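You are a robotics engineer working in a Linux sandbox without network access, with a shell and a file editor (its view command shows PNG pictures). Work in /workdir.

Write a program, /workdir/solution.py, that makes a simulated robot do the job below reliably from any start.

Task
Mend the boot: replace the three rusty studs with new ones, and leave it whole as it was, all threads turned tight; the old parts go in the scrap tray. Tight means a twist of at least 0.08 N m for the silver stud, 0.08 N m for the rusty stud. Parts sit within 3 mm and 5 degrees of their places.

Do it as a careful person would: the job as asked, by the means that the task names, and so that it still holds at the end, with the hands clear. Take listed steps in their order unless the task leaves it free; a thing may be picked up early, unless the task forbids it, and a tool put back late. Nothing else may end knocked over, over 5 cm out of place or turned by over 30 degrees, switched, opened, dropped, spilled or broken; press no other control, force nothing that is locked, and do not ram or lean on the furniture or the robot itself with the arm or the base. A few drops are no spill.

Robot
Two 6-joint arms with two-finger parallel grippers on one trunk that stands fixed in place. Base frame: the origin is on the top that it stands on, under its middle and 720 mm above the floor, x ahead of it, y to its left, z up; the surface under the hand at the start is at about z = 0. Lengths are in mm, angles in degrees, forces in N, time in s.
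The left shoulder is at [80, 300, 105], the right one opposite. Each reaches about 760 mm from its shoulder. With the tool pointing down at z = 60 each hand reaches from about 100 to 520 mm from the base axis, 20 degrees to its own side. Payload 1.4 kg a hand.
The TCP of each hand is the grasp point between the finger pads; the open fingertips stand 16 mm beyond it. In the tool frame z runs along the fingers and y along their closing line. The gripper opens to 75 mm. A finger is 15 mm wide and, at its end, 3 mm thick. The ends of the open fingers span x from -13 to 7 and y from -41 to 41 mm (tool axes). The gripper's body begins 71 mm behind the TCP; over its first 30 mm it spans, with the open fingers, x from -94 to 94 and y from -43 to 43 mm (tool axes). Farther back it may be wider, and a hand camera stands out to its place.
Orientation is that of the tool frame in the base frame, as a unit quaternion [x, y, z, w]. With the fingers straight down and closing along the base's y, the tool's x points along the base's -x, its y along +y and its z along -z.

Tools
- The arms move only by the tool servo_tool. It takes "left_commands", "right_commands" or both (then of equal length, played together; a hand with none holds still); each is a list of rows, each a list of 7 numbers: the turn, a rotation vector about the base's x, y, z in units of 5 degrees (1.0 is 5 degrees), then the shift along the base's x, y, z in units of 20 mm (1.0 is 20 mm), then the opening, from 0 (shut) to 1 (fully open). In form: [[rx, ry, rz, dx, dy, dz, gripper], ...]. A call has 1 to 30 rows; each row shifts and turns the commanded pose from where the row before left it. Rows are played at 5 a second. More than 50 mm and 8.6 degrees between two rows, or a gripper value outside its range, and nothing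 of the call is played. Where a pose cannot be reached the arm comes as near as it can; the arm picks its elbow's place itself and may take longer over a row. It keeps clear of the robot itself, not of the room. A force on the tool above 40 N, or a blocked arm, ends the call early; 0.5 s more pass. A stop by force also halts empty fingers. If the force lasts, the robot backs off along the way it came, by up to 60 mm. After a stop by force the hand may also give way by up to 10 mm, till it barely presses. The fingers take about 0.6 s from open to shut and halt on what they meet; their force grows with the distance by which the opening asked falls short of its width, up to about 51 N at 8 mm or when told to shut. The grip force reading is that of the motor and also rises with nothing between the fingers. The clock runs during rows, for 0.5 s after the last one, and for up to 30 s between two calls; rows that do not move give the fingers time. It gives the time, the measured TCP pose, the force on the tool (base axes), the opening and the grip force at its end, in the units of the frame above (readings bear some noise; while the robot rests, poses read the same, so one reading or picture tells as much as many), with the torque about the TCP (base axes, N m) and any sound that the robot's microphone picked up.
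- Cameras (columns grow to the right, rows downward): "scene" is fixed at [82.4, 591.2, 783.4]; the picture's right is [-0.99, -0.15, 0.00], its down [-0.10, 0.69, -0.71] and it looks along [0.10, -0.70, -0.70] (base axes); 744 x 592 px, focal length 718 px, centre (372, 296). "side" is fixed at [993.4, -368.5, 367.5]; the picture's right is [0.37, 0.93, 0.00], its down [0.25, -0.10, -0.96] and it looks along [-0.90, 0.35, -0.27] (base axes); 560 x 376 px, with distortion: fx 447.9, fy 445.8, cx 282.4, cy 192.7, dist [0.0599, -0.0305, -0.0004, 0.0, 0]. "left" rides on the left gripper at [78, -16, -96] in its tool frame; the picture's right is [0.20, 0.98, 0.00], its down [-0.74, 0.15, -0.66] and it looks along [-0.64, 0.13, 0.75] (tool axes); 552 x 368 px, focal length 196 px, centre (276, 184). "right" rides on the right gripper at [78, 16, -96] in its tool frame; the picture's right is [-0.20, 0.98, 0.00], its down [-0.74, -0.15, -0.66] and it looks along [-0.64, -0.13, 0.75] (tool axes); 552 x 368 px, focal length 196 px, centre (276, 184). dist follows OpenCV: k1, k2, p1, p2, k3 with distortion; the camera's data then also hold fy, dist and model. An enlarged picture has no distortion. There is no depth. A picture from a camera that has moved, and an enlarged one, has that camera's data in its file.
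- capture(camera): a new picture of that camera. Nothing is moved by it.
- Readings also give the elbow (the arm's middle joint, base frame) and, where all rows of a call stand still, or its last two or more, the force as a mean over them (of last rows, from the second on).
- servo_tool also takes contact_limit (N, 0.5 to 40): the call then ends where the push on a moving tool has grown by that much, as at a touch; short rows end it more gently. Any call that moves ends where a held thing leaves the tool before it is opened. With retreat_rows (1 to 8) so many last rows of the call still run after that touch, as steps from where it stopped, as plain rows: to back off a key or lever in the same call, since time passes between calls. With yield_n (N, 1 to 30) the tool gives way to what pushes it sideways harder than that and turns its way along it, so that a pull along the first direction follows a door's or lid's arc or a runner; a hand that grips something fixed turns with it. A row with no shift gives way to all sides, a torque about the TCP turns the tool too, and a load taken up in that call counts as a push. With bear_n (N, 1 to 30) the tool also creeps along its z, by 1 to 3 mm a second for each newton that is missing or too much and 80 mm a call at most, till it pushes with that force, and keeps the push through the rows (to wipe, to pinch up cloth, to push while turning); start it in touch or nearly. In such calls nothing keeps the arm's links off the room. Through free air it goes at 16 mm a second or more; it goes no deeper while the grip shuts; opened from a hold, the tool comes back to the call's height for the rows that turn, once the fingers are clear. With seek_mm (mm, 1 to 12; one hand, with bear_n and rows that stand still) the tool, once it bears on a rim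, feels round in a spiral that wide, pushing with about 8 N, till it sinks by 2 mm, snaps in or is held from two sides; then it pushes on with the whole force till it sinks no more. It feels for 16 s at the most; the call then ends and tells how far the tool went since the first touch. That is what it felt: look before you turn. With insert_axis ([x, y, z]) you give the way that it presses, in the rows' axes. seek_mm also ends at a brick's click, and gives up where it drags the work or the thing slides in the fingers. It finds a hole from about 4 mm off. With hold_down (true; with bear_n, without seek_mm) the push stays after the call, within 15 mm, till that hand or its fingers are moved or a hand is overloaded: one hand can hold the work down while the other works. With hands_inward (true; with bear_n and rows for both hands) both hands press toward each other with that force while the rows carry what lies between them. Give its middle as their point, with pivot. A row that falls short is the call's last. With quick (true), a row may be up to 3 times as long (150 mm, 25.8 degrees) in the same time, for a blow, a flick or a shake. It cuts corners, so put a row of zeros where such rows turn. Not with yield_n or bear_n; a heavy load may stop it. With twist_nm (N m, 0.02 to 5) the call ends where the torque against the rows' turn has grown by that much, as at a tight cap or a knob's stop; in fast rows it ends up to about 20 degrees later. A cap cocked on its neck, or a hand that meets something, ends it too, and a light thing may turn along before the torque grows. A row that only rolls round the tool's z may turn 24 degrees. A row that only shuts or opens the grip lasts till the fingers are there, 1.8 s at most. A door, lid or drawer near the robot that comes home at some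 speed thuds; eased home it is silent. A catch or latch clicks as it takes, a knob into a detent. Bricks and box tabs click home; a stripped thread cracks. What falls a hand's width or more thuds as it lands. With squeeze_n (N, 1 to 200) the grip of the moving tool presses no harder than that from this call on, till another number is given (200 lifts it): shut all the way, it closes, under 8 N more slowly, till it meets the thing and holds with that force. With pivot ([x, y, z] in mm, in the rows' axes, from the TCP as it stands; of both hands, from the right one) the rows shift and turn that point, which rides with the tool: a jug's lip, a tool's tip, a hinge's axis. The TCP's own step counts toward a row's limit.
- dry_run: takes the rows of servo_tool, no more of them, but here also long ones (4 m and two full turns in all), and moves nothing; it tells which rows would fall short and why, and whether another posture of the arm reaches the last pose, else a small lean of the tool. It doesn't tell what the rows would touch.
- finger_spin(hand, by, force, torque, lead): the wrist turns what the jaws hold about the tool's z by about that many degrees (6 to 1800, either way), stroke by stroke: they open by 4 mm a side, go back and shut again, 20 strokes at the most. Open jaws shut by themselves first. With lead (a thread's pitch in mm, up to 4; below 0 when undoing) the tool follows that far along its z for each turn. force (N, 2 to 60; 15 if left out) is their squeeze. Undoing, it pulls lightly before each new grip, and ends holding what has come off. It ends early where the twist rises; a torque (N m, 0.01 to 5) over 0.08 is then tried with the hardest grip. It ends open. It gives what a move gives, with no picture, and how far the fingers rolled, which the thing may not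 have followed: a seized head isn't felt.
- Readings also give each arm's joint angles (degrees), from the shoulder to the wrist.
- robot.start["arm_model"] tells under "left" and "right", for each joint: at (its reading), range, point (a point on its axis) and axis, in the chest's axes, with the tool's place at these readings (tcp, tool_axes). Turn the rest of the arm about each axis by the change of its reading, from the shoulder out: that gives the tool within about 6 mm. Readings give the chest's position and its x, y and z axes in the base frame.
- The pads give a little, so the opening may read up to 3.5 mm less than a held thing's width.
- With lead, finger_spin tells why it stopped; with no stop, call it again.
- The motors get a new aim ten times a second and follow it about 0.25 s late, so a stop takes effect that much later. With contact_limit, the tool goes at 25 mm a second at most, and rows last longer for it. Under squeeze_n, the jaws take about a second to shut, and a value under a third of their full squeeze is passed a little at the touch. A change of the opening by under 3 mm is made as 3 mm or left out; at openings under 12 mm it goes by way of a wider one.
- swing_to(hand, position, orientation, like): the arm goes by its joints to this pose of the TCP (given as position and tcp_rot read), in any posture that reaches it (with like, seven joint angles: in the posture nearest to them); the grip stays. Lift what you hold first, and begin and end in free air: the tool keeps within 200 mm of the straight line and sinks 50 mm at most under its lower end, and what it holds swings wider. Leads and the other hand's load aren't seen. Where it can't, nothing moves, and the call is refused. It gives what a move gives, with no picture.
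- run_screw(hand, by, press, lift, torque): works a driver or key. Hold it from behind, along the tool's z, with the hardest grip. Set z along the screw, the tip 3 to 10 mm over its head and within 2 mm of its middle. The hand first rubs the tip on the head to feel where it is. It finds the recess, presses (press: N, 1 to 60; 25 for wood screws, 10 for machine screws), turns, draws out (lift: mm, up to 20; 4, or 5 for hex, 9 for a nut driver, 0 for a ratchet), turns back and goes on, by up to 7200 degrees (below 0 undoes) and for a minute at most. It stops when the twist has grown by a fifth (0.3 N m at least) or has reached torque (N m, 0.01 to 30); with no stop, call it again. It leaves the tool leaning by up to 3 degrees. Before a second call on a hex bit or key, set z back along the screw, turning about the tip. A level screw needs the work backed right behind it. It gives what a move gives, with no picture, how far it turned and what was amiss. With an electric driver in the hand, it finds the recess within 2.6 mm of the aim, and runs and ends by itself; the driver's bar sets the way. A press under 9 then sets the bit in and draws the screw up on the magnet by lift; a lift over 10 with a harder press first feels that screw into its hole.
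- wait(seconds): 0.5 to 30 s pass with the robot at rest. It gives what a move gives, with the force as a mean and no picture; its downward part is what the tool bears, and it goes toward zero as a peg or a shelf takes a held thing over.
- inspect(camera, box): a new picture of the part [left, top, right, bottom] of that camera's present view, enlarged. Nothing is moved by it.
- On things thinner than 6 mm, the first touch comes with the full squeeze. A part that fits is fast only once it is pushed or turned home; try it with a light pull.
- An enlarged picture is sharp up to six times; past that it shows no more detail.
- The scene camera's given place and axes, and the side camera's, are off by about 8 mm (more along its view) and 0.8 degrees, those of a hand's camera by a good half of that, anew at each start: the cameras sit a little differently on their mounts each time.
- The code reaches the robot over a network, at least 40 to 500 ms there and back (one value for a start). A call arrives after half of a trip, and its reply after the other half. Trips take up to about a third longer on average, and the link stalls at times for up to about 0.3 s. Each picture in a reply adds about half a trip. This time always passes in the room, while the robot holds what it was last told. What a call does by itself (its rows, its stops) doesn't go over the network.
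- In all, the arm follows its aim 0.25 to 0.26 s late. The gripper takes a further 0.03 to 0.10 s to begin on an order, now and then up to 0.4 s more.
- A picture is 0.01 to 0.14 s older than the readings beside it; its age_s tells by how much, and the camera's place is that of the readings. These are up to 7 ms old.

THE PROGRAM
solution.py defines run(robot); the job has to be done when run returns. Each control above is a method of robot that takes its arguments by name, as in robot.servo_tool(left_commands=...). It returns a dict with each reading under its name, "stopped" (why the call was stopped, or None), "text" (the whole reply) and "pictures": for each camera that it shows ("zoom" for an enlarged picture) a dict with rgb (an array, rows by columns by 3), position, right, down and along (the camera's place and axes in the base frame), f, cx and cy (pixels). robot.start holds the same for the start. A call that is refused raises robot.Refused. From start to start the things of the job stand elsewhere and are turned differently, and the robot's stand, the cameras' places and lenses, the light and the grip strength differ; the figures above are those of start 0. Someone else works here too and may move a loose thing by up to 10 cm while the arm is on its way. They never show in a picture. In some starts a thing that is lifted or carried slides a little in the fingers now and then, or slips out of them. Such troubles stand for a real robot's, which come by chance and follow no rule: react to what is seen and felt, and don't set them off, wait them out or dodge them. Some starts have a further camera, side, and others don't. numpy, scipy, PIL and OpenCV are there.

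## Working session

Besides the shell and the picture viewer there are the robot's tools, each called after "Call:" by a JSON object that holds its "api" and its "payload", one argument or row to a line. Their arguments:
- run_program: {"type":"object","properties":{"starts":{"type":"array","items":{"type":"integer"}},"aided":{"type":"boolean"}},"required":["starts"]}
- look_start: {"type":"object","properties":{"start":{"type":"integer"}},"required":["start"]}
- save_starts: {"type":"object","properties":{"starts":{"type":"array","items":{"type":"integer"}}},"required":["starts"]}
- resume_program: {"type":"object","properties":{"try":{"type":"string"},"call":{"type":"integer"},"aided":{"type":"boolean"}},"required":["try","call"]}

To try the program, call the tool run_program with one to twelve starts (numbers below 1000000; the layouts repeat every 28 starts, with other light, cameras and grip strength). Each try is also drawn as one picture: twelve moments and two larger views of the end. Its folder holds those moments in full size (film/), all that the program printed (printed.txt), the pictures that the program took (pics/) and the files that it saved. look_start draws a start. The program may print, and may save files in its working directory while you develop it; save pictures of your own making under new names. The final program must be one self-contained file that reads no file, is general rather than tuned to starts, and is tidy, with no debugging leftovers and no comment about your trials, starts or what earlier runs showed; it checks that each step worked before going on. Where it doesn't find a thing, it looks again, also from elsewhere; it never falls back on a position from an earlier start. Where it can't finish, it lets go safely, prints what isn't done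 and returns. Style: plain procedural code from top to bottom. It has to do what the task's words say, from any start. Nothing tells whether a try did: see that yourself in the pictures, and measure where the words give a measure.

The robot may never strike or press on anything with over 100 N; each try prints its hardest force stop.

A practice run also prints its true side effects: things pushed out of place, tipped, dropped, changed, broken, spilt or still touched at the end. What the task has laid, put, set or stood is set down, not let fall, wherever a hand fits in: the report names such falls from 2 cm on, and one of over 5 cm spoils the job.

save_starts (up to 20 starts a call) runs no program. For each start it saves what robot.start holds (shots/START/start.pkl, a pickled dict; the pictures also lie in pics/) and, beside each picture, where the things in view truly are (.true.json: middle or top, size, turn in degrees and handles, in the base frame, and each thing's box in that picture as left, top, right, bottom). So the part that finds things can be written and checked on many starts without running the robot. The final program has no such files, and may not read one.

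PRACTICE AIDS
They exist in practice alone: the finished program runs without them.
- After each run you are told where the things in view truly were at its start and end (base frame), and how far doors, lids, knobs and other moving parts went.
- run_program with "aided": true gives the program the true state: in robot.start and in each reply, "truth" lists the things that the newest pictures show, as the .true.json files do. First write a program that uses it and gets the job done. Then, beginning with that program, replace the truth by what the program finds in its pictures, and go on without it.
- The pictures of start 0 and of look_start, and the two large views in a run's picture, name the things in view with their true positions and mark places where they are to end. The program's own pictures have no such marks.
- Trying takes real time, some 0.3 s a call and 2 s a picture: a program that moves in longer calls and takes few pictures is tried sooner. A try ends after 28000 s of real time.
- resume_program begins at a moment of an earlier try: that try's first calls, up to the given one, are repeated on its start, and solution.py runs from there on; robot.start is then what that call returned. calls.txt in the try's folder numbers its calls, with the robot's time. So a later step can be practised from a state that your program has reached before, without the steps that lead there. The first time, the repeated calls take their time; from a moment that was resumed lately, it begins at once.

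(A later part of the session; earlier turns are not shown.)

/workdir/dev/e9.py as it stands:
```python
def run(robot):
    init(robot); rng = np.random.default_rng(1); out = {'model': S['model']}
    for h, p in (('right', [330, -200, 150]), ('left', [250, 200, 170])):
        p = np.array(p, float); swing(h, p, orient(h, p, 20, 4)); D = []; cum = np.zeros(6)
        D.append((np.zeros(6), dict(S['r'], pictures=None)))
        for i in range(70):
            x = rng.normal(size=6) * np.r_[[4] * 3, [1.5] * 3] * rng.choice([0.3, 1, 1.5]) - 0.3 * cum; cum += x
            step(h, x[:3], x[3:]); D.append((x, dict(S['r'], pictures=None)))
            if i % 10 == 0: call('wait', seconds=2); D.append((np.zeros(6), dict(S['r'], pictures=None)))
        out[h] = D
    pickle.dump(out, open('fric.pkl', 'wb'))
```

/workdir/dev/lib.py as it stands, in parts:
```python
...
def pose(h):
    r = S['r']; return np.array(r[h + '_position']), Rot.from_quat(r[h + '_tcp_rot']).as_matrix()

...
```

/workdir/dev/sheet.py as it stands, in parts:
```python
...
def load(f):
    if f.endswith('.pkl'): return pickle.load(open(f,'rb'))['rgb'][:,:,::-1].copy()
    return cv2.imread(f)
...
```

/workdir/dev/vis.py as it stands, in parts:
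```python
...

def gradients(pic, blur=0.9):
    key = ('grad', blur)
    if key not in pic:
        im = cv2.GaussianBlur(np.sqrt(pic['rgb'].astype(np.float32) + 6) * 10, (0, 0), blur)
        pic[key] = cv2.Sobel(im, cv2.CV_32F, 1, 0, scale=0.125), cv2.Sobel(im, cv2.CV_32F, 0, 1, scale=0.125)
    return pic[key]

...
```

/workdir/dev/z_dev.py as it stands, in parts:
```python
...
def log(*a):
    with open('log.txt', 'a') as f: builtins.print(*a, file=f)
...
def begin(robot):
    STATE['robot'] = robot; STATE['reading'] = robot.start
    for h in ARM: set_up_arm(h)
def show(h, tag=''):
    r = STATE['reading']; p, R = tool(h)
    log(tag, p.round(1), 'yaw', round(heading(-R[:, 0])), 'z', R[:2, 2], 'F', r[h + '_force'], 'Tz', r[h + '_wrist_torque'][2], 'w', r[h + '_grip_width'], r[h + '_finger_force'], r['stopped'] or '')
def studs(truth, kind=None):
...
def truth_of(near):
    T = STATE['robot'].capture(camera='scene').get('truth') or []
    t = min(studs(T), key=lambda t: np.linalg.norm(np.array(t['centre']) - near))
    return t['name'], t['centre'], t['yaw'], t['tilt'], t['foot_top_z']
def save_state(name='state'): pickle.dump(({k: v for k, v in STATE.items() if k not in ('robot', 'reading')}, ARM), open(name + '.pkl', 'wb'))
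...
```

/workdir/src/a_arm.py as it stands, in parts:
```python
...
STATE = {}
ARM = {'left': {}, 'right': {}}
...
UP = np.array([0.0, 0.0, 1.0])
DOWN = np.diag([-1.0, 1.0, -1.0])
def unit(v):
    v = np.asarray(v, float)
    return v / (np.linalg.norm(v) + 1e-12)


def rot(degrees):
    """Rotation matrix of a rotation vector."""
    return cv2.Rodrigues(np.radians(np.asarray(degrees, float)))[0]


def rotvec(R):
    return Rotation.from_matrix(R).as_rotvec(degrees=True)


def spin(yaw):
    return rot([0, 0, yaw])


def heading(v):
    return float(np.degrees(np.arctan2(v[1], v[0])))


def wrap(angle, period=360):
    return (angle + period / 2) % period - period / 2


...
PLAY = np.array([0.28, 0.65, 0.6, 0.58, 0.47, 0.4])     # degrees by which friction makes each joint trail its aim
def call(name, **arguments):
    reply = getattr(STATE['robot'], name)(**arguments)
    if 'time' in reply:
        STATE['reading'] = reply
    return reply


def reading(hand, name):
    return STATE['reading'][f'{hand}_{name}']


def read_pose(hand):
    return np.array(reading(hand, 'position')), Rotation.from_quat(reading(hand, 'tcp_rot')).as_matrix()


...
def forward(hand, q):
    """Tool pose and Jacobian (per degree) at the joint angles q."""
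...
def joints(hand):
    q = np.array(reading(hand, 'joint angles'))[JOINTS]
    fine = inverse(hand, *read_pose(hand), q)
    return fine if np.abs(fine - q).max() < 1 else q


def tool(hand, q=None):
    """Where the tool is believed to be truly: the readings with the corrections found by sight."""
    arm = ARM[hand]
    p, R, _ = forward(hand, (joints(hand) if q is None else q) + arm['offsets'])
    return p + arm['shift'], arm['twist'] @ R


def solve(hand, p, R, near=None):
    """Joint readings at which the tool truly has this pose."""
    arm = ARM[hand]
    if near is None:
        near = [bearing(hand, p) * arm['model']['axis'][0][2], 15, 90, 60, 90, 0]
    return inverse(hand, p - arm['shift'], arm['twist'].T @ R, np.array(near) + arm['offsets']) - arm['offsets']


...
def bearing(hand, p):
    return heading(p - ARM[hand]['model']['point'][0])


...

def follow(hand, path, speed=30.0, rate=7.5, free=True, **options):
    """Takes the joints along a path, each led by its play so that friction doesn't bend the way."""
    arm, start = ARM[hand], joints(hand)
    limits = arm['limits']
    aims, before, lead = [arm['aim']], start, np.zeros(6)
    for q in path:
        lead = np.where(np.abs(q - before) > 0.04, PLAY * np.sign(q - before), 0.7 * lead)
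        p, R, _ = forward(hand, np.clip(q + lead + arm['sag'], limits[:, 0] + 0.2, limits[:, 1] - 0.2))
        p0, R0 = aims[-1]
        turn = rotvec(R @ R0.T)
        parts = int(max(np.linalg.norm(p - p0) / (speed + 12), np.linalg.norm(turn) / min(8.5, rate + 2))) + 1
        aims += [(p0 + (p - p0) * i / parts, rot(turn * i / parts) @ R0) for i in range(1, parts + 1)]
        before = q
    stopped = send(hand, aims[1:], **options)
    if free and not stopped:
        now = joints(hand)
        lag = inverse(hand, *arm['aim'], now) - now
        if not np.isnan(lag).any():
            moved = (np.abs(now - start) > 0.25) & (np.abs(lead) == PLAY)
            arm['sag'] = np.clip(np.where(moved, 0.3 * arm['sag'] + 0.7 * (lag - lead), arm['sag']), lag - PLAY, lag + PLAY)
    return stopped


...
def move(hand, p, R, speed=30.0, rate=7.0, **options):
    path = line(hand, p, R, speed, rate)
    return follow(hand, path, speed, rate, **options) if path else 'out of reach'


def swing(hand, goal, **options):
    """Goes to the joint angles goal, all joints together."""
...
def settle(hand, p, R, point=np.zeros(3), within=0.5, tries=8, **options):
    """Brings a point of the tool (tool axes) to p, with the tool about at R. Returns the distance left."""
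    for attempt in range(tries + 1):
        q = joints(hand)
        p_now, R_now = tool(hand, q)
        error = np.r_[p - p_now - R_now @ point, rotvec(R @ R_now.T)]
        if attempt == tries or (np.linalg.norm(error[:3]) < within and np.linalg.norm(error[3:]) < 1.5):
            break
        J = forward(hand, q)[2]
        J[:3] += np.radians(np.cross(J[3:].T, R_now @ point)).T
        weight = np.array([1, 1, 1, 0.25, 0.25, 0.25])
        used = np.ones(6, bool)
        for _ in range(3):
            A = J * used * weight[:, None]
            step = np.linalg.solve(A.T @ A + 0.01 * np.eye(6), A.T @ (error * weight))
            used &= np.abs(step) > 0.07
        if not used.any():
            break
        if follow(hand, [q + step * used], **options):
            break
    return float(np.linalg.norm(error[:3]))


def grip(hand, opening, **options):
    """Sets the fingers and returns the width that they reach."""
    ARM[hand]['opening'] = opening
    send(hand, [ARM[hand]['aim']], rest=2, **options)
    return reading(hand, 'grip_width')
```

Call:
{"api": "run_program", "payload": {
  "starts": [0,1,2],
  "aided": true
}}

```text
start 0: the program ran to its end; ended at 78 s after 99 calls; force stops 0; side effects: none; picture: runs/015_start0/film.png
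truly, at the start (base frame, mm): football boot middle [147.0, 11.0, 57.0], turned -83.0 degrees; silver stud middle [266.0, -432.0, 9.0], turned 24.0 degrees; silver stud middle [157.0, 112.0, 120.0], turned -83.0 degrees; silver stud middle [120.0, -17.0, 120.0], turned -83.0 degrees; silver stud middle [200.0, -413.0, 9.0], turned -180.0 degrees; silver stud middle [264.0, -169.0, 9.0], turned 124.0 degrees; silver stud middle [183.0, -66.0, 120.0], turned -83.0 degrees; rusty stud middle [114.0, 106.0, 120.0], turned -83.0 degrees; rusty stud middle [180.0, -9.0, 120.0], turned -83.0 degrees; rusty stud middle [131.0, -73.0, 120.0], turned -83.0 degrees; scrap tray top [375.0, -305.0, 12.0], turned -90.0 degrees; black right sandal middle [416.0, 310.0, 40.0], turned 136.0 degrees; scrap tray middle [375.0, -305.0, 19.0], turned -90.0 degrees; stud board middle [335.0, -305.0, 9.0], turned -90.0 degrees; pale blue toothbrush middle [415.0, 141.0, 7.0], turned 95.0 degrees; steel pump dish middle [630.0, 292.0, 95.0], slid to -0.0 (shut 0.0, open 6.0)
truly, at the end (base frame, mm): football boot middle [147.0, 11.0, 57.0], turned -83.0 degrees; silver stud middle [266.0, -432.0, 9.0], turned 24.0 degrees; silver stud middle [157.0, 112.0, 120.0], turned -83.0 degrees; silver stud middle [120.0, -17.0, 120.0], turned -83.0 degrees; silver stud middle [200.0, -413.0, 9.0], turned -180.0 degrees; silver stud middle [264.0, -169.0, 9.0], turned 124.0 degrees; silver stud middle [183.0, -66.0, 120.0], turned -83.0 degrees; rusty stud middle [114.0, 106.0, 120.0], turned -83.0 degrees; rusty stud middle [180.0, -9.0, 120.0], turned -83.0 degrees; rusty stud middle [131.0, -73.0, 120.0], turned -83.0 degrees; scrap tray top [375.0, -305.0, 12.0], turned -90.0 degrees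; black right sandal middle [416.0, 310.0, 40.0], turned 136.0 degrees; stud board middle [335.0, -305.0, 9.0], turned -90.0 degrees; pale blue toothbrush middle [415.0, 141.0, 7.0], turned 95.0 degrees; scrap tray middle [375.0, -305.0, 19.0], turned -90.0 degrees; steel pump dish middle [630.0, 292.0, 95.0], slid to -0.0 (shut 0.0, open 6.0)
truly, parts that move: steel pump dish slides from 0 (shut) to 6 (open) mm: -0 at the start, -0 to -0 on the way, -0 at the end

start 1: the program ran to its end; ended at 114 s after 99 calls; force stops 0; side effects: none; picture: runs/015_start1/film.png
truly, at the start (base frame, mm): football boot middle [153.0, -22.0, 57.0], turned -106.0 degrees; silver stud middle [209.0, -384.0, 9.0], turned -96.0 degrees; silver stud middle [201.0, 66.0, 120.0], turned -106.0 degrees; silver stud middle [117.0, -38.0, 120.0], turned -106.0 degrees; silver stud middle [320.0, -212.0, 9.0], turned -115.0 degrees; silver stud middle [249.0, -484.0, 9.0], turned -106.0 degrees; silver stud middle [156.0, -108.0, 120.0], turned -106.0 degrees; rusty stud middle [159.0, 78.0, 120.0], turned -106.0 degrees; rusty stud middle [175.0, -54.0, 120.0], turned -106.0 degrees; rusty stud middle [106.0, -94.0, 120.0], turned -106.0 degrees; scrap tray top [368.0, -349.0, 12.0], turned 49.0 degrees; black right sandal middle [416.0, 260.0, 40.0], turned 136.0 degrees; scrap tray middle [368.0, -349.0, 19.0], turned 49.0 degrees; stud board middle [332.0, -368.0, 9.0], turned -87.0 degrees; cotton swab middle [568.0, 389.0, 27.0], turned -74.0 degrees; cotton swab middle [565.0, 396.0, 23.0], turned -99.0 degrees
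truly, at the end (base frame, mm): football boot middle [153.0, -22.0, 57.0], turned -106.0 degrees; silver stud middle [209.0, -384.0, 9.0], turned -96.0 degrees; silver stud middle [201.0, 66.0, 120.0], turned -106.0 degrees; silver stud middle [117.0, -38.0, 120.0], turned -106.0 degrees; silver stud middle [320.0, -212.0, 9.0], turned -115.0 degrees; silver stud middle [249.0, -484.0, 9.0], turned -106.0 degrees; silver stud middle [156.0, -108.0, 120.0], turned -106.0 degrees; rusty stud middle [159.0, 78.0, 120.0], turned -106.0 degrees; rusty stud middle [175.0, -54.0, 120.0], turned -106.0 degrees; rusty stud middle [106.0, -94.0, 120.0], turned -106.0 degrees; scrap tray top [368.0, -349.0, 12.0], turned 49.0 degrees; black right sandal middle [416.0, 260.0, 40.0], turned 136.0 degrees; cotton swab middle [568.0, 389.0, 27.0], turned -74.0 degrees; cotton swab middle [565.0, 396.0, 23.0], turned -99.0 degrees; cotton swab middle [570.0, 394.0, 23.0], turned -98.0 degrees; cotton swab middle [567.0, 400.0, 18.0], turned -112.0 degrees

start 2: the program ran to its end; ended at 100 s after 99 calls; force stops 0; side effects: none; picture: runs/015_start2/film.png
truly, at the start (base frame, mm): football boot middle [199.0, 50.0, 57.0], turned -98.0 degrees; silver stud middle [302.0, -332.0, 17.0], turned -89.0 degrees; silver stud middle [234.0, 144.0, 120.0], turned -98.0 degrees; silver stud middle [165.0, 30.0, 120.0], turned -98.0 degrees; silver stud middle [244.0, -159.0, 10.0], turned -19.0 degrees; silver stud middle [215.0, -288.0, 9.0], turned -132.0 degrees; silver stud middle [212.0, -35.0, 120.0], turned -98.0 degrees; rusty stud middle [192.0, 150.0, 120.0], turned -98.0 degrees; rusty stud middle [225.0, 21.0, 120.0], turned -98.0 degrees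; rusty stud middle [161.0, -27.0, 120.0], turned -98.0 degrees; scrap tray top [387.0, -178.0, 12.0], turned 40.0 degrees; black right sandal middle [416.0, 360.0, 40.0], turned 136.0 degrees; pale blue toothbrush middle [415.0, 191.0, 7.0], turned 95.0 degrees; stud board middle [334.0, -263.0, 9.0], turned -87.0 degrees; scrap tray middle [387.0, -178.0, 19.0], turned 40.0 degrees; cream brush cup middle [310.0, -470.0, 48.0], turned -90.0 degrees
truly, at the end (base frame, mm): football boot middle [199.0, 50.0, 57.0], turned -98.0 degrees; silver stud middle [302.0, -332.0, 17.0], turned -89.0 degrees; silver stud middle [234.0, 144.0, 120.0], turned -98.0 degrees; silver stud middle [165.0, 30.0, 120.0], turned -98.0 degrees; silver stud middle [244.0, -159.0, 10.0], turned -19.0 degrees; silver stud middle [215.0, -288.0, 9.0], turned -132.0 degrees; silver stud middle [212.0, -35.0, 120.0], turned -98.0 degrees; rusty stud middle [192.0, 150.0, 120.0], turned -98.0 degrees; rusty stud middle [225.0, 21.0, 120.0], turned -98.0 degrees; rusty stud middle [161.0, -27.0, 120.0], turned -98.0 degrees; scrap tray top [387.0, -178.0, 12.0], turned 40.0 degrees; black right sandal middle [416.0, 360.0, 40.0], turned 136.0 degrees; pale blue toothbrush middle [415.0, 191.0, 7.0], turned 95.0 degrees; stud board middle [334.0, -263.0, 9.0], turned -87.0 degrees; scrap tray middle [387.0, -178.0, 19.0], turned 40.0 degrees; yellow hand brush middle [520.0, 162.0, 12.0], turned -73.0 degrees
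```

```bash
cd /workdir; cat runs/015_start*/log.txt
```

```text
2 0.1 [-0.07  0.06  0.4   0.41  0.5   0.49  0.89  0.96  0.96  1.08  1.08  1.38  1.37  1.47  1.48  1.44  1.61  1.74  1.72  1.86  2.    2.23  2.41  2.38]
  others [0.08 0.08 0.69 0.09 0.19 0.07]
2 -0.1 [2.39 2.41 2.37 2.34 2.36 2.35 2.24 2.25 2.1  2.06 2.05 2.1  2.   2.   1.97 1.95 1.77 1.43 1.18 0.88 0.86 0.85 0.83 0.82 0.56 0.48]
  others [0.08 0.07 0.65 0.09 0.03 0.09]
0 0.08 [0.13 0.17 0.24 0.4  0.37 0.48 0.42 0.42 0.68 0.68 0.81 0.97 0.97 0.97 1.15 1.29 1.29 1.28 1.28 1.4 ]
  others [0.41 0.04 0.05 0.03 0.03 0.05]
0 -0.08 [1.4  1.27 1.27 1.28 1.07 1.14 1.08 1.1  1.09 1.01 1.01 1.08 1.08 1.01 0.8  0.79 0.64 0.44 0.44 0.44]
  others [0.28 0.02 0.05 0.03 0.09 0.05]
[[ 0.44 -0.34  0.34 -0.35  0.69 -0.58]
 [ 0.44 -0.34  0.34 -0.35  0.69 -0.58]
 [ 0.44 -0.34  0.34 -0.35  0.69 -0.58]
 [ 0.44 -0.34  0.34 -0.35  0.69 -0.58]
 [ 0.49 -0.32  0.31 -0.33  0.8  -0.53]
 [ 0.49 -0.32  0.31 -0.33  0.8  -0.53]
 [ 0.49 -0.32  0.31 -0.33  0.8  -0.53]
 [ 0.49 -0.32  0.31 -0.33  0.8  -0.53]]
69.77676773071289 1798553415.3808513
2 0.1 [0.07 0.25 0.34 0.4  0.39 0.4  0.69 0.81 0.81 0.94 0.92 1.33 1.25 1.25 1.56 1.66 1.71 1.72 1.97 1.99 1.99 2.36 2.48 2.48]
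  others [0.09 0.06 0.73 0.04 0.11 0.08]
2 -0.1 [2.48 2.49 2.47 2.46 2.44 2.51 2.52 2.36 2.39 2.45 2.11 2.1  2.04 2.01 1.99 1.66 1.63 1.61 1.51 1.48 1.23 1.2  1.14 1.11 0.95 1.02]
  others [0.07 0.05 0.54 0.06 0.06 0.05]
0 0.08 [0.34 0.33 0.37 0.36 0.38 0.5  0.51 0.75 0.77 0.81 0.84 0.86 0.78 0.83 0.84 1.05 1.12 1.49 1.61 1.6 ]
  others [0.39 0.04 0.21 0.05 0.06 0.07]
0 -0.08 [1.55 1.54 1.57 1.53 1.51 1.5  1.53 1.43 1.43 1.43 1.32 1.35 1.35 1.15 1.03 1.01 0.91 0.91 0.78 0.75]
  others [0.27 0.05 0.08 0.06 0.06 0.13]
[[ 0.75 -0.32  0.23 -0.03  0.46 -0.18]
 [ 0.75 -0.32  0.23 -0.03  0.46 -0.18]
 [ 0.73 -0.33  0.24 -0.03  0.46 -0.2 ]
 [ 0.72 -0.32  0.24 -0.03  0.46 -0.15]
 [ 0.71 -0.33  0.25 -0.03  0.46 -0.17]
 [ 0.71 -0.33  0.25 -0.03  0.46 -0.17]
 [ 0.68 -0.32  0.24 -0.03  0.46 -0.19]
 [ 0.68 -0.32  0.24 -0.03  0.46 -0.19]]
96.05003690719604 1798553414.05129
2 0.1 [0.2  0.33 0.62 0.63 0.71 0.69 0.71 0.98 0.95 1.02 1.05 1.15 1.15 1.59 1.61 1.57 1.6  1.6  1.82 1.95 1.9  2.01 2.07 2.1 ]
  others [0.08 0.04 0.57 0.08 0.05 0.1 ]
2 -0.1 [2.13 2.55 2.57 2.5  2.59 2.46 2.44 2.45 2.37 1.96 1.86 1.87 1.71 1.47 1.4  1.38 1.34 1.34 1.32 1.32 1.   1.06 0.59 0.65 0.67 0.58]
  others [0.09 0.05 0.67 0.06 0.05 0.07]
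0 0.08 [0.14 0.2  0.24 0.25 0.25 0.55 0.54 0.55 0.54 0.6  0.99 1.08 1.12 1.16 1.25 1.24 1.25 1.25 1.42 1.49]
  others [0.45 0.05 0.12 0.04 0.06 0.04]
0 -0.08 [1.51 1.5  1.47 1.47 1.4  1.42 1.38 1.31 1.19 1.28 1.19 1.19 1.19 1.13 1.12 1.1  0.86 0.86 0.89 0.83]
  others [0.22 0.06 0.03 0.04 0.03 0.07]
[[ 0.83 -0.3   0.19 -0.11  0.11 -0.45]
 [ 0.88 -0.41  0.3  -0.23  0.23 -0.4 ]
 [ 0.88 -0.41  0.3  -0.23  0.23 -0.4 ]
 [ 0.88 -0.41  0.3  -0.23  0.23 -0.4 ]
 [ 0.86 -0.42  0.31 -0.23  0.23 -0.42]
 [ 0.85 -0.4   0.29 -0.23  0.23 -0.43]
 [ 0.85 -0.4   0.29 -0.23  0.23 -0.43]
 [ 0.83 -0.41  0.3  -0.23  0.23 -0.45]]
87.58072924613953 1798553415.5076504
```

```bash
cd /workdir
cat > src/b_edges.py <<'EOF'

# ---------------------------------------------------------------- fitting models to pictures
# A model is a function of the eye's place that gives the visible edges, as rows of point and tangent.


def along_line(corners, step, closed=False, trim=0.0):
    """Evenly spaced edge rows along a polyline."""
    corners = np.asarray(corners, float)
    sides = np.diff(np.vstack([corners, corners[:1]]) if closed else corners, axis=0)
    lengths = np.linalg.norm(sides, axis=1)
    keep = lengths > 1e-6
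    sides, lengths, corners = sides[keep], lengths[keep], corners[:len(keep)][keep]
    marks = np.r_[0, np.cumsum(lengths)]
    count = max(1, round((marks[-1] - 2 * trim) / step))
    s = trim + (np.arange(count) + 0.5) * (marks[-1] - 2 * trim) / count
    i = np.clip(np.searchsorted(marks, s) - 1, 0, len(lengths) - 1)
    tangents = sides[i] / lengths[i, None]
    return np.c_[corners[i] + tangents * (s - marks[i])[:, None], tangents]


def ring(centre, radius, count):
    a = np.arange(count) * 2 * np.pi / count
    outward = np.c_[np.cos(a), np.sin(a), np.zeros(count)]
    return np.c_[centre + radius * outward, np.cross(UP, outward)]


def outline(profile, eye, step):
    """Silhouette of a convex turned body with the profile (radius, height)."""
    view = unit(eye - UP * profile[:, 1].mean())
    across = unit(np.cross(view, [0.013, 0.007, 1]))
    a = (np.arange(48)[:, None] + 0.5) * np.pi / 24
    normal = np.cos(a) * across + np.sin(a) * np.cross(view, across) + view * 0.8 * profile[:, 0].max() / np.linalg.norm(eye)
    radial = np.hypot(normal[:, :1], normal[:, 1:2]) + 1e-9
    k = np.argmax(radial * profile[:, 0] + normal[:, 2:] * profile[:, 1], axis=1)
    return along_line(np.c_[normal[:, :2] / radial * profile[k, :1], profile[k, 1]], step, True)


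def unhidden(edges, eye, inside, depth=28.0):
    """The edges whose line of sight doesn't pass through the solid that inside tells."""
    rays = eye - edges[:, :3]
    rays /= np.linalg.norm(rays, axis=1)[:, None]
    samples = edges[:, None, :3] + np.geomspace(0.7, depth, 14)[:, None] * rays[:, None]
    return edges[~inside(samples).any(axis=1)]


def placed(edges, p, R):
    return np.c_[edges[:, :3] @ R.T + p, edges[:, 3:] @ R.T]


def project(picture, points):
    d = (np.asarray(points, float) - picture['eye']) @ picture['axes']
    return picture['centre'] + picture['f'] * d[..., :2] / np.maximum(d[..., 2:], 1.0)


def on_level(picture, pixels, z):
    """Where the rays through these pixels meet the height z."""
    pixels = np.asarray(pixels, float)
    rays = np.concatenate([(pixels - picture['centre']) / picture['f'], np.ones(pixels.shape[:-1] + (1,))], -1) @ picture['axes'].T
    return picture['eye'] + rays * (z - picture['eye'][2]) / np.minimum(rays[..., 2:], -1e-3)


def in_view(picture, points, margin=3):
    """Which points show in the picture, clear of its border and of the hand."""
    height, width = picture['hidden'].shape
    u, v = np.moveaxis(project(picture, points), -1, 0)
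    inside = (u > margin) & (u < width - margin) & (v > margin) & (v < height - margin)
    return inside & (picture['hidden'][np.clip(v, 0, height - 1).astype(int), np.clip(u, 0, width - 1).astype(int)] == 0)


def visible(picture, model, p, R):
    edges = placed(model((picture['eye'] - p) @ R), p, R)
    return edges[in_view(picture, edges[:, :3])]


def edge_normals(picture, edges):
    pixels = project(picture, edges[:, :3])
    tangents = project(picture, edges[:, :3] + 0.1 * edges[:, 3:]) - pixels
    tangents /= np.linalg.norm(tangents, axis=1)[:, None] + 1e-9
    return pixels, np.c_[-tangents[:, 1], tangents[:, 0]]


def contrast(picture, pixels, normals, blur=0.9):
    """Contrast across edges with these normals at the pixels (edges by samples by 2)."""
    key = ('gradient', round(blur, 1))
    if key not in picture:
        smooth = cv2.GaussianBlur(np.sqrt(picture['rgb'].astype(np.float32) + 6) * 10, (0, 0), key[1])
        picture[key] = [cv2.Sobel(smooth, cv2.CV_32F, dx, 1 - dx, scale=0.125) for dx in (1, 0)]
    at = (pixels - 0.5).astype(np.float32)
    gx, gy = (cv2.remap(g, at, None, cv2.INTER_LINEAR) for g in picture[key])
    nx, ny = normals.astype(np.float32).T[:, :, None, None]
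    across, along = gx * nx + gy * ny, gy * nx - gx * ny
    across, along = (np.sqrt(np.einsum('ijk,ijk->ij', g, g) / 3) for g in (across, along))
    return np.maximum(across - 0.7 * along, 0)


def match_edges(picture, edges, reach):
    """For each edge: its pixel, normal, distance to the best edge within reach and that edge's weight."""
    pixels, normals = edge_normals(picture, edges)
    s = np.arange(-reach, reach + 0.1, 0.5)
    g = contrast(picture, pixels[:, None] + s[:, None] * normals[:, None], normals)
    peak = np.zeros(g.shape, bool)
    peak[:, 1:-1] = (g[:, 1:-1] >= g[:, :-2]) & (g[:, 1:-1] > g[:, 2:])
    merit = peak * g / (g + 2.5) * np.exp(-0.5 * (s / (0.7 * reach)) ** 2)
    k, i = np.clip(merit.argmax(axis=1), 1, len(s) - 2), np.arange(len(edges))
    a, b, c = g[i, k - 1], g[i, k], g[i, k + 1]
    distance = s[k] + 0.5 * np.clip((a - c) / (2 * (a - 2 * b + c) - 1e-6), -1, 1)
    return pixels, normals, distance, np.where(merit.max(axis=1) > 0, b ** 2 / (b ** 2 + 1), 0)


def fit(pictures, model, p, R, reaches, doubt=(30, 30, 30, 10, 10, 10), prior=None, axes=np.eye(3)):
    """Refines a model's pose. Returns it with the share of edges found and the information matrix."""
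    p0, R0 = prior or (p, R)
    stiffness = np.asarray(doubt, float) ** -2
    for reach in reaches:
        rows = []
        for picture in pictures:
            edges = visible(picture, model, p, R)
            if len(edges) < 8:
                continue
            pixels, normals, distance, weight = match_edges(picture, edges, reach)
            depth = (edges[:, :3] - picture['eye']) @ picture['axes'][:, 2:]
            slope = np.c_[picture['f'] * normals, -(normals * (pixels - picture['centre'])).sum(axis=1)] @ picture['axes'].T / depth
            rows.append(np.c_[slope @ axes, np.radians(np.cross(edges[:, :3] - p, slope)) @ axes, distance, weight])
        if not rows:
            return p, R, 0.0, np.zeros((6, 6))
        rows = np.vstack(rows)
        J, distance, weight = rows[:, :6], rows[:, 6], rows[:, 7]
        back = np.r_[(p0 - p) @ axes, rotvec(R0 @ R.T) @ axes]
        step, scale = np.zeros(6), max(0.6, 0.3 * reach)
        for _ in range(5):
            w = weight / (1 + ((distance - J @ step) / scale) ** 2) ** 2 / (2 * scale) ** 2
            information = J.T @ (J * w[:, None])
            step = np.linalg.solve(information + np.diag(stiffness), J.T @ (w * distance) + back * stiffness)
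        p, R = p + axes @ step[:3], rot(axes @ step[3:]) @ R
    return p, R, float(np.mean(weight * np.exp(-0.5 * ((distance - J @ step) / 0.8) ** 2))), information


def grid(axes, spans, steps):
    ticks = [np.arange(-int(span / step), int(span / step) + 1) * step for span, step in zip(spans, steps)]
    return np.stack([t.ravel() for t in np.meshgrid(*ticks)], axis=1) @ np.asarray(axes)


def best_shift(picture, edges, shifts, blur):
    """The shift under which the edges meet most contrast, and its score."""
    if len(edges) < 8:
        return np.zeros(3), 0.0
    normals, scores = edge_normals(picture, edges)[1], []
    for part in np.array_split(shifts, len(shifts) // 4000 + 1):
        points = edges[:, None, :3] + part
        g = contrast(picture, project(picture, points), normals, blur) * blur
        scores.append(np.where(in_view(picture, points), g / (g + 2.5), 0.1).mean(axis=0))
    scores = np.concatenate(scores)
    return shifts[scores.argmax()], float(scores.max())

EOF
cat > src/c_models.py <<'EOF'

# ---------------------------------------------------------------- shapes
# Stud axes: the origin is under the hexagon's middle, z runs to the dome and x to a corner.

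HEX_RADIUS, HEX_HEIGHT, SHANK = 17 / np.sqrt(3), 9.0, 6.0
DOME = np.array([[7.95, 9.0], [6.1, 15.5], [5.8, 16.4], [4.95, 17.25], [3.6, 17.95], [1.9, 18.4], [0.0, 18.55]])
CORNERS = [spin(a) @ [HEX_RADIUS, 0, 0] for a in range(0, 361, 60)]
FLATS = np.array([spin(a)[:, 0] for a in (30, 90, 150)])
HEX_EDGES = np.vstack([along_line(ends, 1.5, trim=0.6) for a, b in zip(CORNERS, CORNERS[1:])
                       for ends in ([a, b], [a + UP * HEX_HEIGHT, b + UP * HEX_HEIGHT], [a, a + UP * HEX_HEIGHT])])

# Boot axes: the origin is in the middle of the sole's face, x runs to the toe and z up.
SOLE_HEIGHT, BOSS_RADIUS, BOSS_HEIGHT = 107.0, 10.75, 7.0
SEATS = np.array([[x, side * y, BOSS_HEIGHT] for x, y in ((-98.2, 21.4), (24.4, 29.85), (81.2, 25.9)) for side in (-1, 1)])
SOLE = np.array([[-131.9, 3.0], [-127.9, 19.5], [-117.6, 30.2], [-105, 33.6], [-93, 35.4], [-60, 34.5], [-30, 34.5], [-21, 35.2],
                 [0, 39.5], [25, 45.35], [59, 46.7], [81, 43.75], [100, 37.2], [111.5, 30.3], [127.3, 14.0], [131.9, 3.0]])
SOLE_RIM = np.c_[np.vstack([SOLE * [1, -1], SOLE[::-1]]), np.zeros(2 * len(SOLE))]
STRIPE = [[-70.2, -4.75, 1.1], [103.8, -4.75, 1.1], [103.8, 4.75, 1.1], [-70.2, 4.75, 1.1]]
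BOOT_EDGES = np.vstack([along_line(SOLE_RIM, 3, True), along_line(SOLE_RIM - 5.8 * UP, 3, True), along_line(STRIPE, 2.5, True)]
                       + [ring(seat - UP * drop, BOSS_RADIUS, 30) for seat in SEATS for drop in (0, BOSS_HEIGHT)])


def in_stud(points):
    radius, z = np.hypot(points[..., 0], points[..., 1]), points[..., 2]
    hexagon = (np.abs(points @ FLATS.T).max(axis=-1) < 8.42) & (z > 0.08) & (z < HEX_HEIGHT - 0.08)
    dome = (z > HEX_HEIGHT - 0.1) & (radius < np.interp(z, DOME[:, 1], DOME[:, 0]) - 0.25)
    return hexagon | dome | ((z > 0.1 - SHANK) & (z < 0.1) & (radius < 2.3))


def stud_model(eye):
    shank = np.array([[2.5, 0.0], [2.5, -SHANK]])
    return unhidden(np.vstack([HEX_EDGES, outline(DOME, eye, 1.5), outline(shank, eye, 1.2)]), eye, in_stud)


def boot_model(eye):
    """The sole with its bosses, and the domes of the studs that are known to sit tight."""
    seated = SEATS[[state in ('rusty', 'silver') for state in STATE['seats']]]

    def inside(points):
        solid = (points[..., 2] < -0.05) & (np.abs(points[..., 1]) < np.interp(points[..., 0], *SOLE.T, left=-1, right=-1) - 0.1)
        for seat, state in zip(SEATS, STATE['seats']):
            top = -0.05 if state == 'empty' else 15
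            solid |= (np.hypot(points[..., 0] - seat[0], points[..., 1] - seat[1]) < BOSS_RADIUS - 0.15 - 0.25 * np.maximum(points[..., 2] - seat[2], 0)) & (points[..., 2] < seat[2] + top)
        return solid

    domes = [placed(outline(DOME, eye - seat, 1.5), seat, np.eye(3)) for seat in seated]
    return unhidden(np.vstack([BOOT_EDGES] + domes), eye, inside, 40)


def finger_edges(width):
    lines = np.array([[[6, 3.0, 15], [6, 7.7, -11]], [[6, 7.7, -11], [6, 12.2, -22]], [[6, 0.5, 16], [6, 2.6, 16]],
                      [[5, 0, 16], [-5, 0, 16]], [[-7, 0, 14.9], [-30.6, 0.8, -12]]]) + [0, width / 2, 0]
    return np.vstack([along_line(ends * [1, side, 1], 1.0) for ends in lines for side in (-1, 1)])


def hand_solids(width):
    """Convex parts that cover the fingers and the gripper's front, in tool axes."""
    tip = [(6.5, 16.5, 3.3), (-7, 16.5, 3.3), (6.5, -11, 8.2), (-31, -11, 8.2)]
    root = [(6.5, -11, 8.2), (-31, -11, 8.2), (8, -70, 36), (-56, -40, 20), (-95, -60, 25)]
    fingers = [np.array([[x, side * (width / 2 + y), z] for x, z, thick in part for y in (0, thick)])
               for part in (tip, root) for side in (-1, 1)]
    return fingers + [np.array([[x, y, z] for x in (-95, 9) for y in (-50, 50) for z in (-66, -100)])]

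EOF
cat > src/d_sight.py <<'EOF'

# ---------------------------------------------------------------- the hand cameras


def as_picture(data):
    return dict(rgb=data['rgb'], f=data['f'], centre=np.array([data['cx'], data['cy']]), eye=np.array(data['position']),
                axes=np.column_stack([data['right'], data['down'], data['along']]), hidden=np.zeros(data['rgb'].shape[:2], np.uint8))


def shoot(camera, box=None):
    if box is None:
        return as_picture(call('capture', camera=camera)['pictures'][camera])
    return as_picture(call('inspect', camera=camera, box=[int(round(side)) for side in box])['pictures']['zoom'])


def zoom_box(hand, point, zoom):
    """The part of a hand's view that shows a point (tool axes) enlarged."""
    camera = ARM[hand]['camera']
    half = camera['size'] / 2 / zoom
    middle = np.clip(project(camera, point), half, camera['size'] - half)
    return np.r_[middle - half, middle + half]


def calibrate_camera(hand):
    """Finds the hand camera's true place on the gripper from the open fingers."""
    p, R = read_pose(hand)
    whole = as_picture(STATE['robot'].start['pictures'][hand])
    camera = ARM[hand]['camera'] = dict(f=whole['f'], centre=whole['centre'], size=np.array(whole['hidden'].shape[::-1]))
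    edges = finger_edges(reading(hand, 'grip_width'))
    picture = shoot(hand, np.r_[whole['centre'] - [90, 79], whole['centre'] + [94, 44]])
    step = max(0.5, 156 / picture['f'])
    shifts = grid(picture['axes'].T, [17, 17, 28], [step, step, 2.5])
    shift, _ = best_shift(picture, placed(edges[::2], p, R), shifts, 1.2)
    p, R, quality, _ = fit([picture], lambda eye: edges, p + shift, R, [5, 3, 2, 2], (12, 12, 12, 0.4, 0.4, 0.4), (p, R))
    camera.update(eye=(picture['eye'] - p) @ R, axes=R.T @ picture['axes'])
    return quality


def put_camera(hand, picture):
    """Sets a hand's picture at the place where that hand is believed to be."""
    p, R = tool(hand)
    camera = ARM[hand]['camera']
    picture.update(eye=p + R @ camera['eye'], axes=R @ camera['axes'])
    return p, R


def look(hand, at=None, zoom=3.0):
    """A picture from a hand, whole or enlarged about the point at, with the hand itself masked."""
    p, R = tool(hand)
    picture = shoot(hand, None if at is None else zoom_box(hand, (at - p) @ R, zoom))
    put_camera(hand, picture)
    solids = [solid @ R.T + p for solid in hand_solids(reading(hand, 'grip_width') + 1)]
    for solid in solids:
        cv2.fillConvexPoly(picture['hidden'], cv2.convexHull(np.round(project(picture, solid)).astype(np.int32)), 1)
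    picture['hidden'] = cv2.dilate(picture['hidden'], np.ones((3, 3)))
    return picture


def learn(hand, thing, p, R, information):
    """Shares the difference between a thing's believed and seen pose between it and the arm's errors (a Kalman step)."""
    arm = ARM[hand]
    q = joints(hand)
    travel = np.abs(q - arm.get('sighted at', q)).max()
    spread = arm.get('spread', np.diag(np.r_[[1.5] * 6, [5] * 3, [1] * 3] ** 2))
    spread = spread + np.diag(np.r_[[0] * 6, [0.5 + 0.01 * travel] * 3, [0.25 + 0.005 * travel] * 3] ** 2)
    lever = np.eye(6)
    lever[:3, 3:] = np.radians(np.cross(np.eye(3), thing['p'] - tool(hand, q)[0])).T
    H = np.c_[-lever @ np.c_[forward(hand, q)[2], np.eye(6)], np.eye(6)[:, [0, 1, 5]]]
    stiffness = np.diag(np.r_[np.zeros(12), (thing['doubt'] * np.array([1, 1, 0.5])) ** -2.0])
    stiffness[:12, :12] = np.linalg.inv(spread)
    spread = np.linalg.inv(stiffness + H.T @ information @ H)
    step = spread @ H.T @ information @ np.r_[p - thing['p'], rotvec(R @ thing['R'].T)]
    arm.update(offsets=arm['offsets'] + step[:6], shift=arm['shift'] + step[6:9], twist=rot(step[9:12]) @ arm['twist'], spread=spread[:12, :12])
    arm['sighted at'] = q
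    thing.update(p=thing['p'] + np.r_[step[12:14], 0], R=spin(step[14]) @ thing['R'], doubt=1.0)


def sight(hand, thing, pictures, span=0):
    """Fits a thing that stands level to a hand's pictures, and corrects both. Returns the share of edges found."""
    p, R, model = thing['p'], thing['R'], thing['model']
    if span:
        step = max(2.0, span / 10)
        p = p + best_shift(pictures[0], visible(pictures[0], model, p, R)[::3], grid(np.eye(3), [span, span, min(span, 20)], [step] * 3), 2.5)[0]
        p, R, _, _ = fit(pictures[:1], model, p, R, [12, 10, 8, 6])
    p, R, quality, information = fit(pictures, model, p, R, [6, 4, 3, 2, 2])
    if quality > thing['enough']:
        for _ in range(2):
            p_tool, R_tool = tool(hand)
            learn(hand, thing, p, R, information)
            p_new, R_new = [put_camera(hand, picture) for picture in pictures][0]
            p, R = p_new + R_new @ R_tool.T @ (p - p_tool), R_new @ R_tool.T @ R
            if np.linalg.norm(p_new - p_tool) < 2:
                break
    return quality

EOF
cat >> dev/z_dev.py <<'EOF'
def draw(pic, E, im=None, col=(0, 255, 0), k=1):
    if im is None:
        im = (255 * (pic['rgb'][:, :, ::-1] / 255.) ** 0.75).astype(np.uint8)
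        if k != 1: im = cv2.resize(im, None, fx=k, fy=k, interpolation=cv2.INTER_CUBIC)
    for u in project(pic, E[:, :3]) * k: cv2.circle(im, (int(u[0]), int(u[1])), 1 if k > 1 else 0, col, -1)
    return im
if 'look' in globals():
    _look = look
    def look(hand, *a, **k):
        pic = _look(hand, *a, **k); STATE['n'] = STATE.get('n', 0) + 1
        pickle.dump(dict(pic, tool=tool(hand), hand=hand, width=reading(hand, 'grip_width'), seats=list(STATE.get('seats', [])), boot={k: v for k, v in STATE.get('boot', {}).items() if k != 'model'}), open(f"p{STATE['n']:03d}.pkl", 'wb'))
        return pic
EOF
python3 - <<'EOF'
import pickle,numpy as np
s=pickle.load(open('/workdir/runs/011_start0/state.pkl','rb')); print({k:v for k,v in s.items() if k!='model'})
EOF
```

```text
{'n': 45, 'grip': {'left': 1.0, 'right': 0}, 'boot': (array([147.,  11., 107.]), array([[ 0.12186934,  0.99254615,  0.        ],
       [-0.99254615,  0.12186934, -0.        ],
       [-0.        ,  0.        ,  1.        ]])), 'filled': [1, 1, 1, 1, 0, 1], 'mount': {'right': (array([ 8.84316818,  5.22839063, -7.77431455]), array([[ 0.99998557,  0.00464257, -0.00270443],
       [-0.0046351 ,  0.99998545,  0.00276018],
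       [ 0.0027172 , -0.0027476 ,  0.99999253]]))}, 'err': {'right': (array([ 1.59725085, -3.89154419, -5.86184497]), array([[ 0.99339599,  0.05990034, -0.0978589 ],
       [-0.05313112,  0.99610467,  0.07037448],
       [ 0.10169317, -0.06471038,  0.99270895]]))}}
```

```bash
cd /workdir; python3 - <<'EOF'
import re
s=open('src/a_arm.py').read()
s=s.replace("""    aims, before, lead = [arm['aim']], start, np.zeros(6)
""","""    aims, before, lead = [arm['aim']], start, np.zeros(6)
    if rate > 8:
        options['quick'] = True
""")
s=s.replace("np.linalg.norm(turn) / min(8.5, rate + 2))) + 1","np.linalg.norm(turn) / (rate + 3 if rate > 8 else 8.5))) + 1")
s=s.replace("lead = np.where(np.abs(q - before) > 0.04, PLAY * np.sign(q - before), 0.7 * lead)","lead = np.where(np.abs(q - before) > 0.04, share * PLAY * np.sign(q - before), 0.7 * lead)")
s=s.replace("def follow(hand, path, speed=30.0, rate=7.5, free=True, **options):","def follow(hand, path, speed=30.0, rate=7.5, free=True, share=0.9, **options):")
s=s.replace("(np.abs(lead) == PLAY)","(np.abs(lead) == share * PLAY)").replace("0.7 * (lag - lead)","0.7 * (lag - lead / share)").replace("0.3 * arm['sag'] + 0.7 * (lag","0.6 * arm['sag'] + 0.4 * (lag")
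s=s.replace("if follow(hand, [q + step * used], **options):","if follow(hand, [q + 0.8 * step * used], share=0.7, **options):")
open('src/a_arm.py','w').write(s)
EOF
cat > dev/x_exp.py <<'EOF'

def seat(k, z=0.0): return STATE['boot']['p'] + STATE['boot']['R'] @ SEATS[k] + UP * z
def truth_boot(robot):
    t = [t for t in robot.start['truth'] if t['name'] == 'football boot'][0]
    STATE['boot'] = dict(p=np.r_[t['centre'][:2], SOLE_HEIGHT], R=spin(t['yaw']), model=boot_model, doubt=3.0, enough=0.45)
    STATE['seats'] = ['rusty', 'silver', 'silver', 'rusty', 'rusty', 'silver']
def sb(h, k=None, span=0):
    pics = [look(h)] + ([look(h, seat(k, 4))] if k is not None else []); p0 = tool(h)[0]
    q = sight(h, STATE['boot'], pics, span); log('  sight', round(q, 2), 'jump', tool(h)[0] - p0, 'off', ARM[h]['offsets'], ARM[h]['shift'], rotvec(ARM[h]['twist']), 'boot', STATE['boot']['p'][:2])
    return pics
def held_fit(h, pic, guess, tag, span=(5, 1, 6), doubt=(5, 1, 5, 3, 5, 5)):
    pt, Rt = tool(h); p, R = pt + Rt @ guess[0], Rt @ guess[1]
    p = p + best_shift(pic, visible(pic, stud_model, p, R), grid(Rt.T, span, [0.5, 0.5, 0.5]), 2.0)[0]
    p, R, q, A = fit([pic], stud_model, p, R, [8, 5, 3, 2, 2], doubt, axes=Rt)
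    cv2.imwrite(f'{tag}.png', draw(pic, visible(pic, stud_model, p, R)))
    held = (Rt.T @ (p - pt), Rt.T @ R); log('  held', held[0], held[1][:, 2], round(q, 2)); return held
EOF
cat > dev/e12.py <<'EOF'

def run(robot):
    begin(robot); truth_boot(robot); h = 'right'; k = 4; t0 = time.time()
    log('cal', calibrate_camera(h))
    az = bearing(h, seat(k)); y0 = az - 90 + wrap(heading(STATE['boot']['R'][:, 0]) - az + 90, 60)
    if y0 + 180 > az + 108: y0 -= 60
    span = 180 if y0 > az - 108 else 120
    if span == 120: y0 += 60
    log(az, y0, span)
    swing(h, solve(h, seat(k, 70) + spin(az) @ [-60, 0, 0], spin(az) @ rot([0, -8, 0]) @ DOWN))
    sb(h, span=30); grip(h, 0.42)
    move(h, seat(k, 48), spin(y0) @ DOWN); sb(h, span=6); STATE['seats'][k] = 'loose'
    for s in range(22):
        z = 17.5 + s * span / 360
        if s == 0: move(h, seat(k, z), spin(y0) @ DOWN)
        log('before', tool(h)[0] - seat(k, z)); sb(h); settle(h, seat(k, z), spin(y0) @ DOWN, within=1.0, tries=2); log('centred', tool(h)[0] - seat(k, z))
        grip(h, 0, squeeze_n=25); show(h, 'shut')
        rate = 7 if s % 2 == 0 else 12
        move(h, seat(k, z + 1), spin(y0 + span / 2) @ DOWN, rate=rate, free=False) if 0 else None
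        q = joints(h); path = []
        for t in np.linspace(0, 1, int(span / rate) + 2)[1:]:
            q = solve(h, seat(k, z + t * span / 360), spin(y0 + t * span) @ DOWN, q); path.append(q)
        follow(h, path, rate=rate, free=False); show(h, f'rolled {rate} {tool(h)[0] - seat(k, z)}'); z0 = tool(h)[0][2]
        if s * span > 1500:
            move(h, tool(h)[0] + 5 * UP, tool(h)[1], free=False); show(h, 'pull')
            if tool(h)[0][2] - z0 > 2.5: break
            move(h, seat(k, z + span / 360), tool(h)[1], free=False)
        grip(h, 0.42)
        rate = 12 if s % 2 == 0 else 20; q = joints(h); path = []
        for t in np.linspace(1, 0, int(span / rate) + 2)[1:]:
            q = solve(h, seat(k, z + span / 360), spin(y0 + t * span) @ DOWN, q); path.append(q)
        follow(h, path, rate=rate); log(s, rate, time.time() - t0, STATE['reading']['time'])
    STATE['seats'][k] = 'empty'
    move(h, seat(k, 38), spin(az + 30) @ DOWN); pics = sb(h, k); log(truth_of(seat(k)))
    STATE['held'] = held_fit(h, pics[1], (np.array([0, 0, 17.5]), np.diag([1.0, -1, -1]) @ spin(30)), 'held')
    save_state()
EOF
cat > dev/b.sh <<'EOF'
#!/bin/bash
cd /workdir; cat src/[a-d]_*.py dev/z_dev.py dev/x_exp.py "$@" > solution.py; python3 -m py_compile solution.py
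EOF
chmod +x dev/b.sh; dev/b.sh dev/e12.py
```

```text
(no output)
```

Call:
{"api": "run_program", "payload": {
  "starts": [0],
  "aided": true
}}

```text
start 0: the program crashed; ended at 157 s after 84 calls; force stops 0; side effects: rusty stud4 is still touched; picture: runs/016_start0/film.png
truly, at the start (base frame, mm): football boot middle [147.0, 11.0, 57.0], turned -83.0 degrees; silver stud middle [266.0, -432.0, 9.0], turned 24.0 degrees; silver stud middle [157.0, 112.0, 120.0], turned -83.0 degrees; silver stud middle [120.0, -17.0, 120.0], turned -83.0 degrees; silver stud middle [200.0, -413.0, 9.0], turned -180.0 degrees; silver stud middle [264.0, -169.0, 9.0], turned 124.0 degrees; silver stud middle [183.0, -66.0, 120.0], turned -83.0 degrees; rusty stud middle [114.0, 106.0, 120.0], turned -83.0 degrees; rusty stud middle [180.0, -9.0, 120.0], turned -83.0 degrees; rusty stud middle [131.0, -73.0, 120.0], turned -83.0 degrees; scrap tray top [375.0, -305.0, 12.0], turned -90.0 degrees; black right sandal middle [416.0, 310.0, 40.0], turned 136.0 degrees; scrap tray middle [375.0, -305.0, 19.0], turned -90.0 degrees; stud board middle [335.0, -305.0, 9.0], turned -90.0 degrees; pale blue toothbrush middle [415.0, 141.0, 7.0], turned 95.0 degrees; steel pump dish middle [630.0, 292.0, 95.0], slid to -0.0 (shut 0.0, open 6.0)
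truly, at the end (base frame, mm): football boot middle [147.0, 11.0, 57.0], turned -83.0 degrees; silver stud middle [266.0, -432.0, 9.0], turned 24.0 degrees; silver stud middle [157.0, 112.0, 120.0], turned -83.0 degrees; silver stud middle [120.0, -17.0, 120.0], turned -83.0 degrees; silver stud middle [200.0, -413.0, 9.0], turned -180.0 degrees; silver stud middle [264.0, -169.0, 9.0], turned 124.0 degrees; silver stud middle [183.0, -67.0, 120.0], turned -83.0 degrees; rusty stud middle [114.0, 106.0, 120.0], turned -83.0 degrees; rusty stud middle [180.0, -9.0, 120.0], turned -83.0 degrees; rusty stud middle [130.0, -74.0, 141.0], turned -137.0 degrees; scrap tray top [375.0, -305.0, 12.0], turned -90.0 degrees; black right sandal middle [416.0, 310.0, 40.0], turned 136.0 degrees; pale blue toothbrush middle [415.0, 141.0, 7.0], turned 95.0 degrees; steel pump dish middle [630.0, 292.0, 95.0], slid to -0.0 (shut 0.0, open 6.0); steel pump collar middle [630.0, 292.0, 48.0], turned -81.0 degrees; glass pump bottle middle [630.0, 292.0, 40.0], turned -81.0 degrees
truly, parts that move: steel pump dish slides from 0 (shut) to 6 (open) mm: -0 at the start, -0 to -0 on the way, -0 at the end
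Traceback (most recent call last):
  File "solution.py", line 628, in run
    save_state()
    ~~~~~~~~~~^^
  File "solution.py", line 561, in save_state
    def save_state(name='state'): pickle.dump(({k: v for k, v in STATE.items() if k not in ('robot', 'reading')}, ARM), open(name + '.pkl', 'wb'))
                                  ~~~~~~~~~~~^^^^^^^^^^^^^^^^^^^^^^^^^^^^^^^^^^^^^^^^^^^^^^^^^^^^^^^^^^^^^^^^^^^^^^^^^^^^^^^^^^^^^^^^^^^^^^^^^^^^^
_pickle.PicklingError: Can't pickle <function boot_model at 0x7f73621fe2a0>: import of module '<run_path>' failed
```

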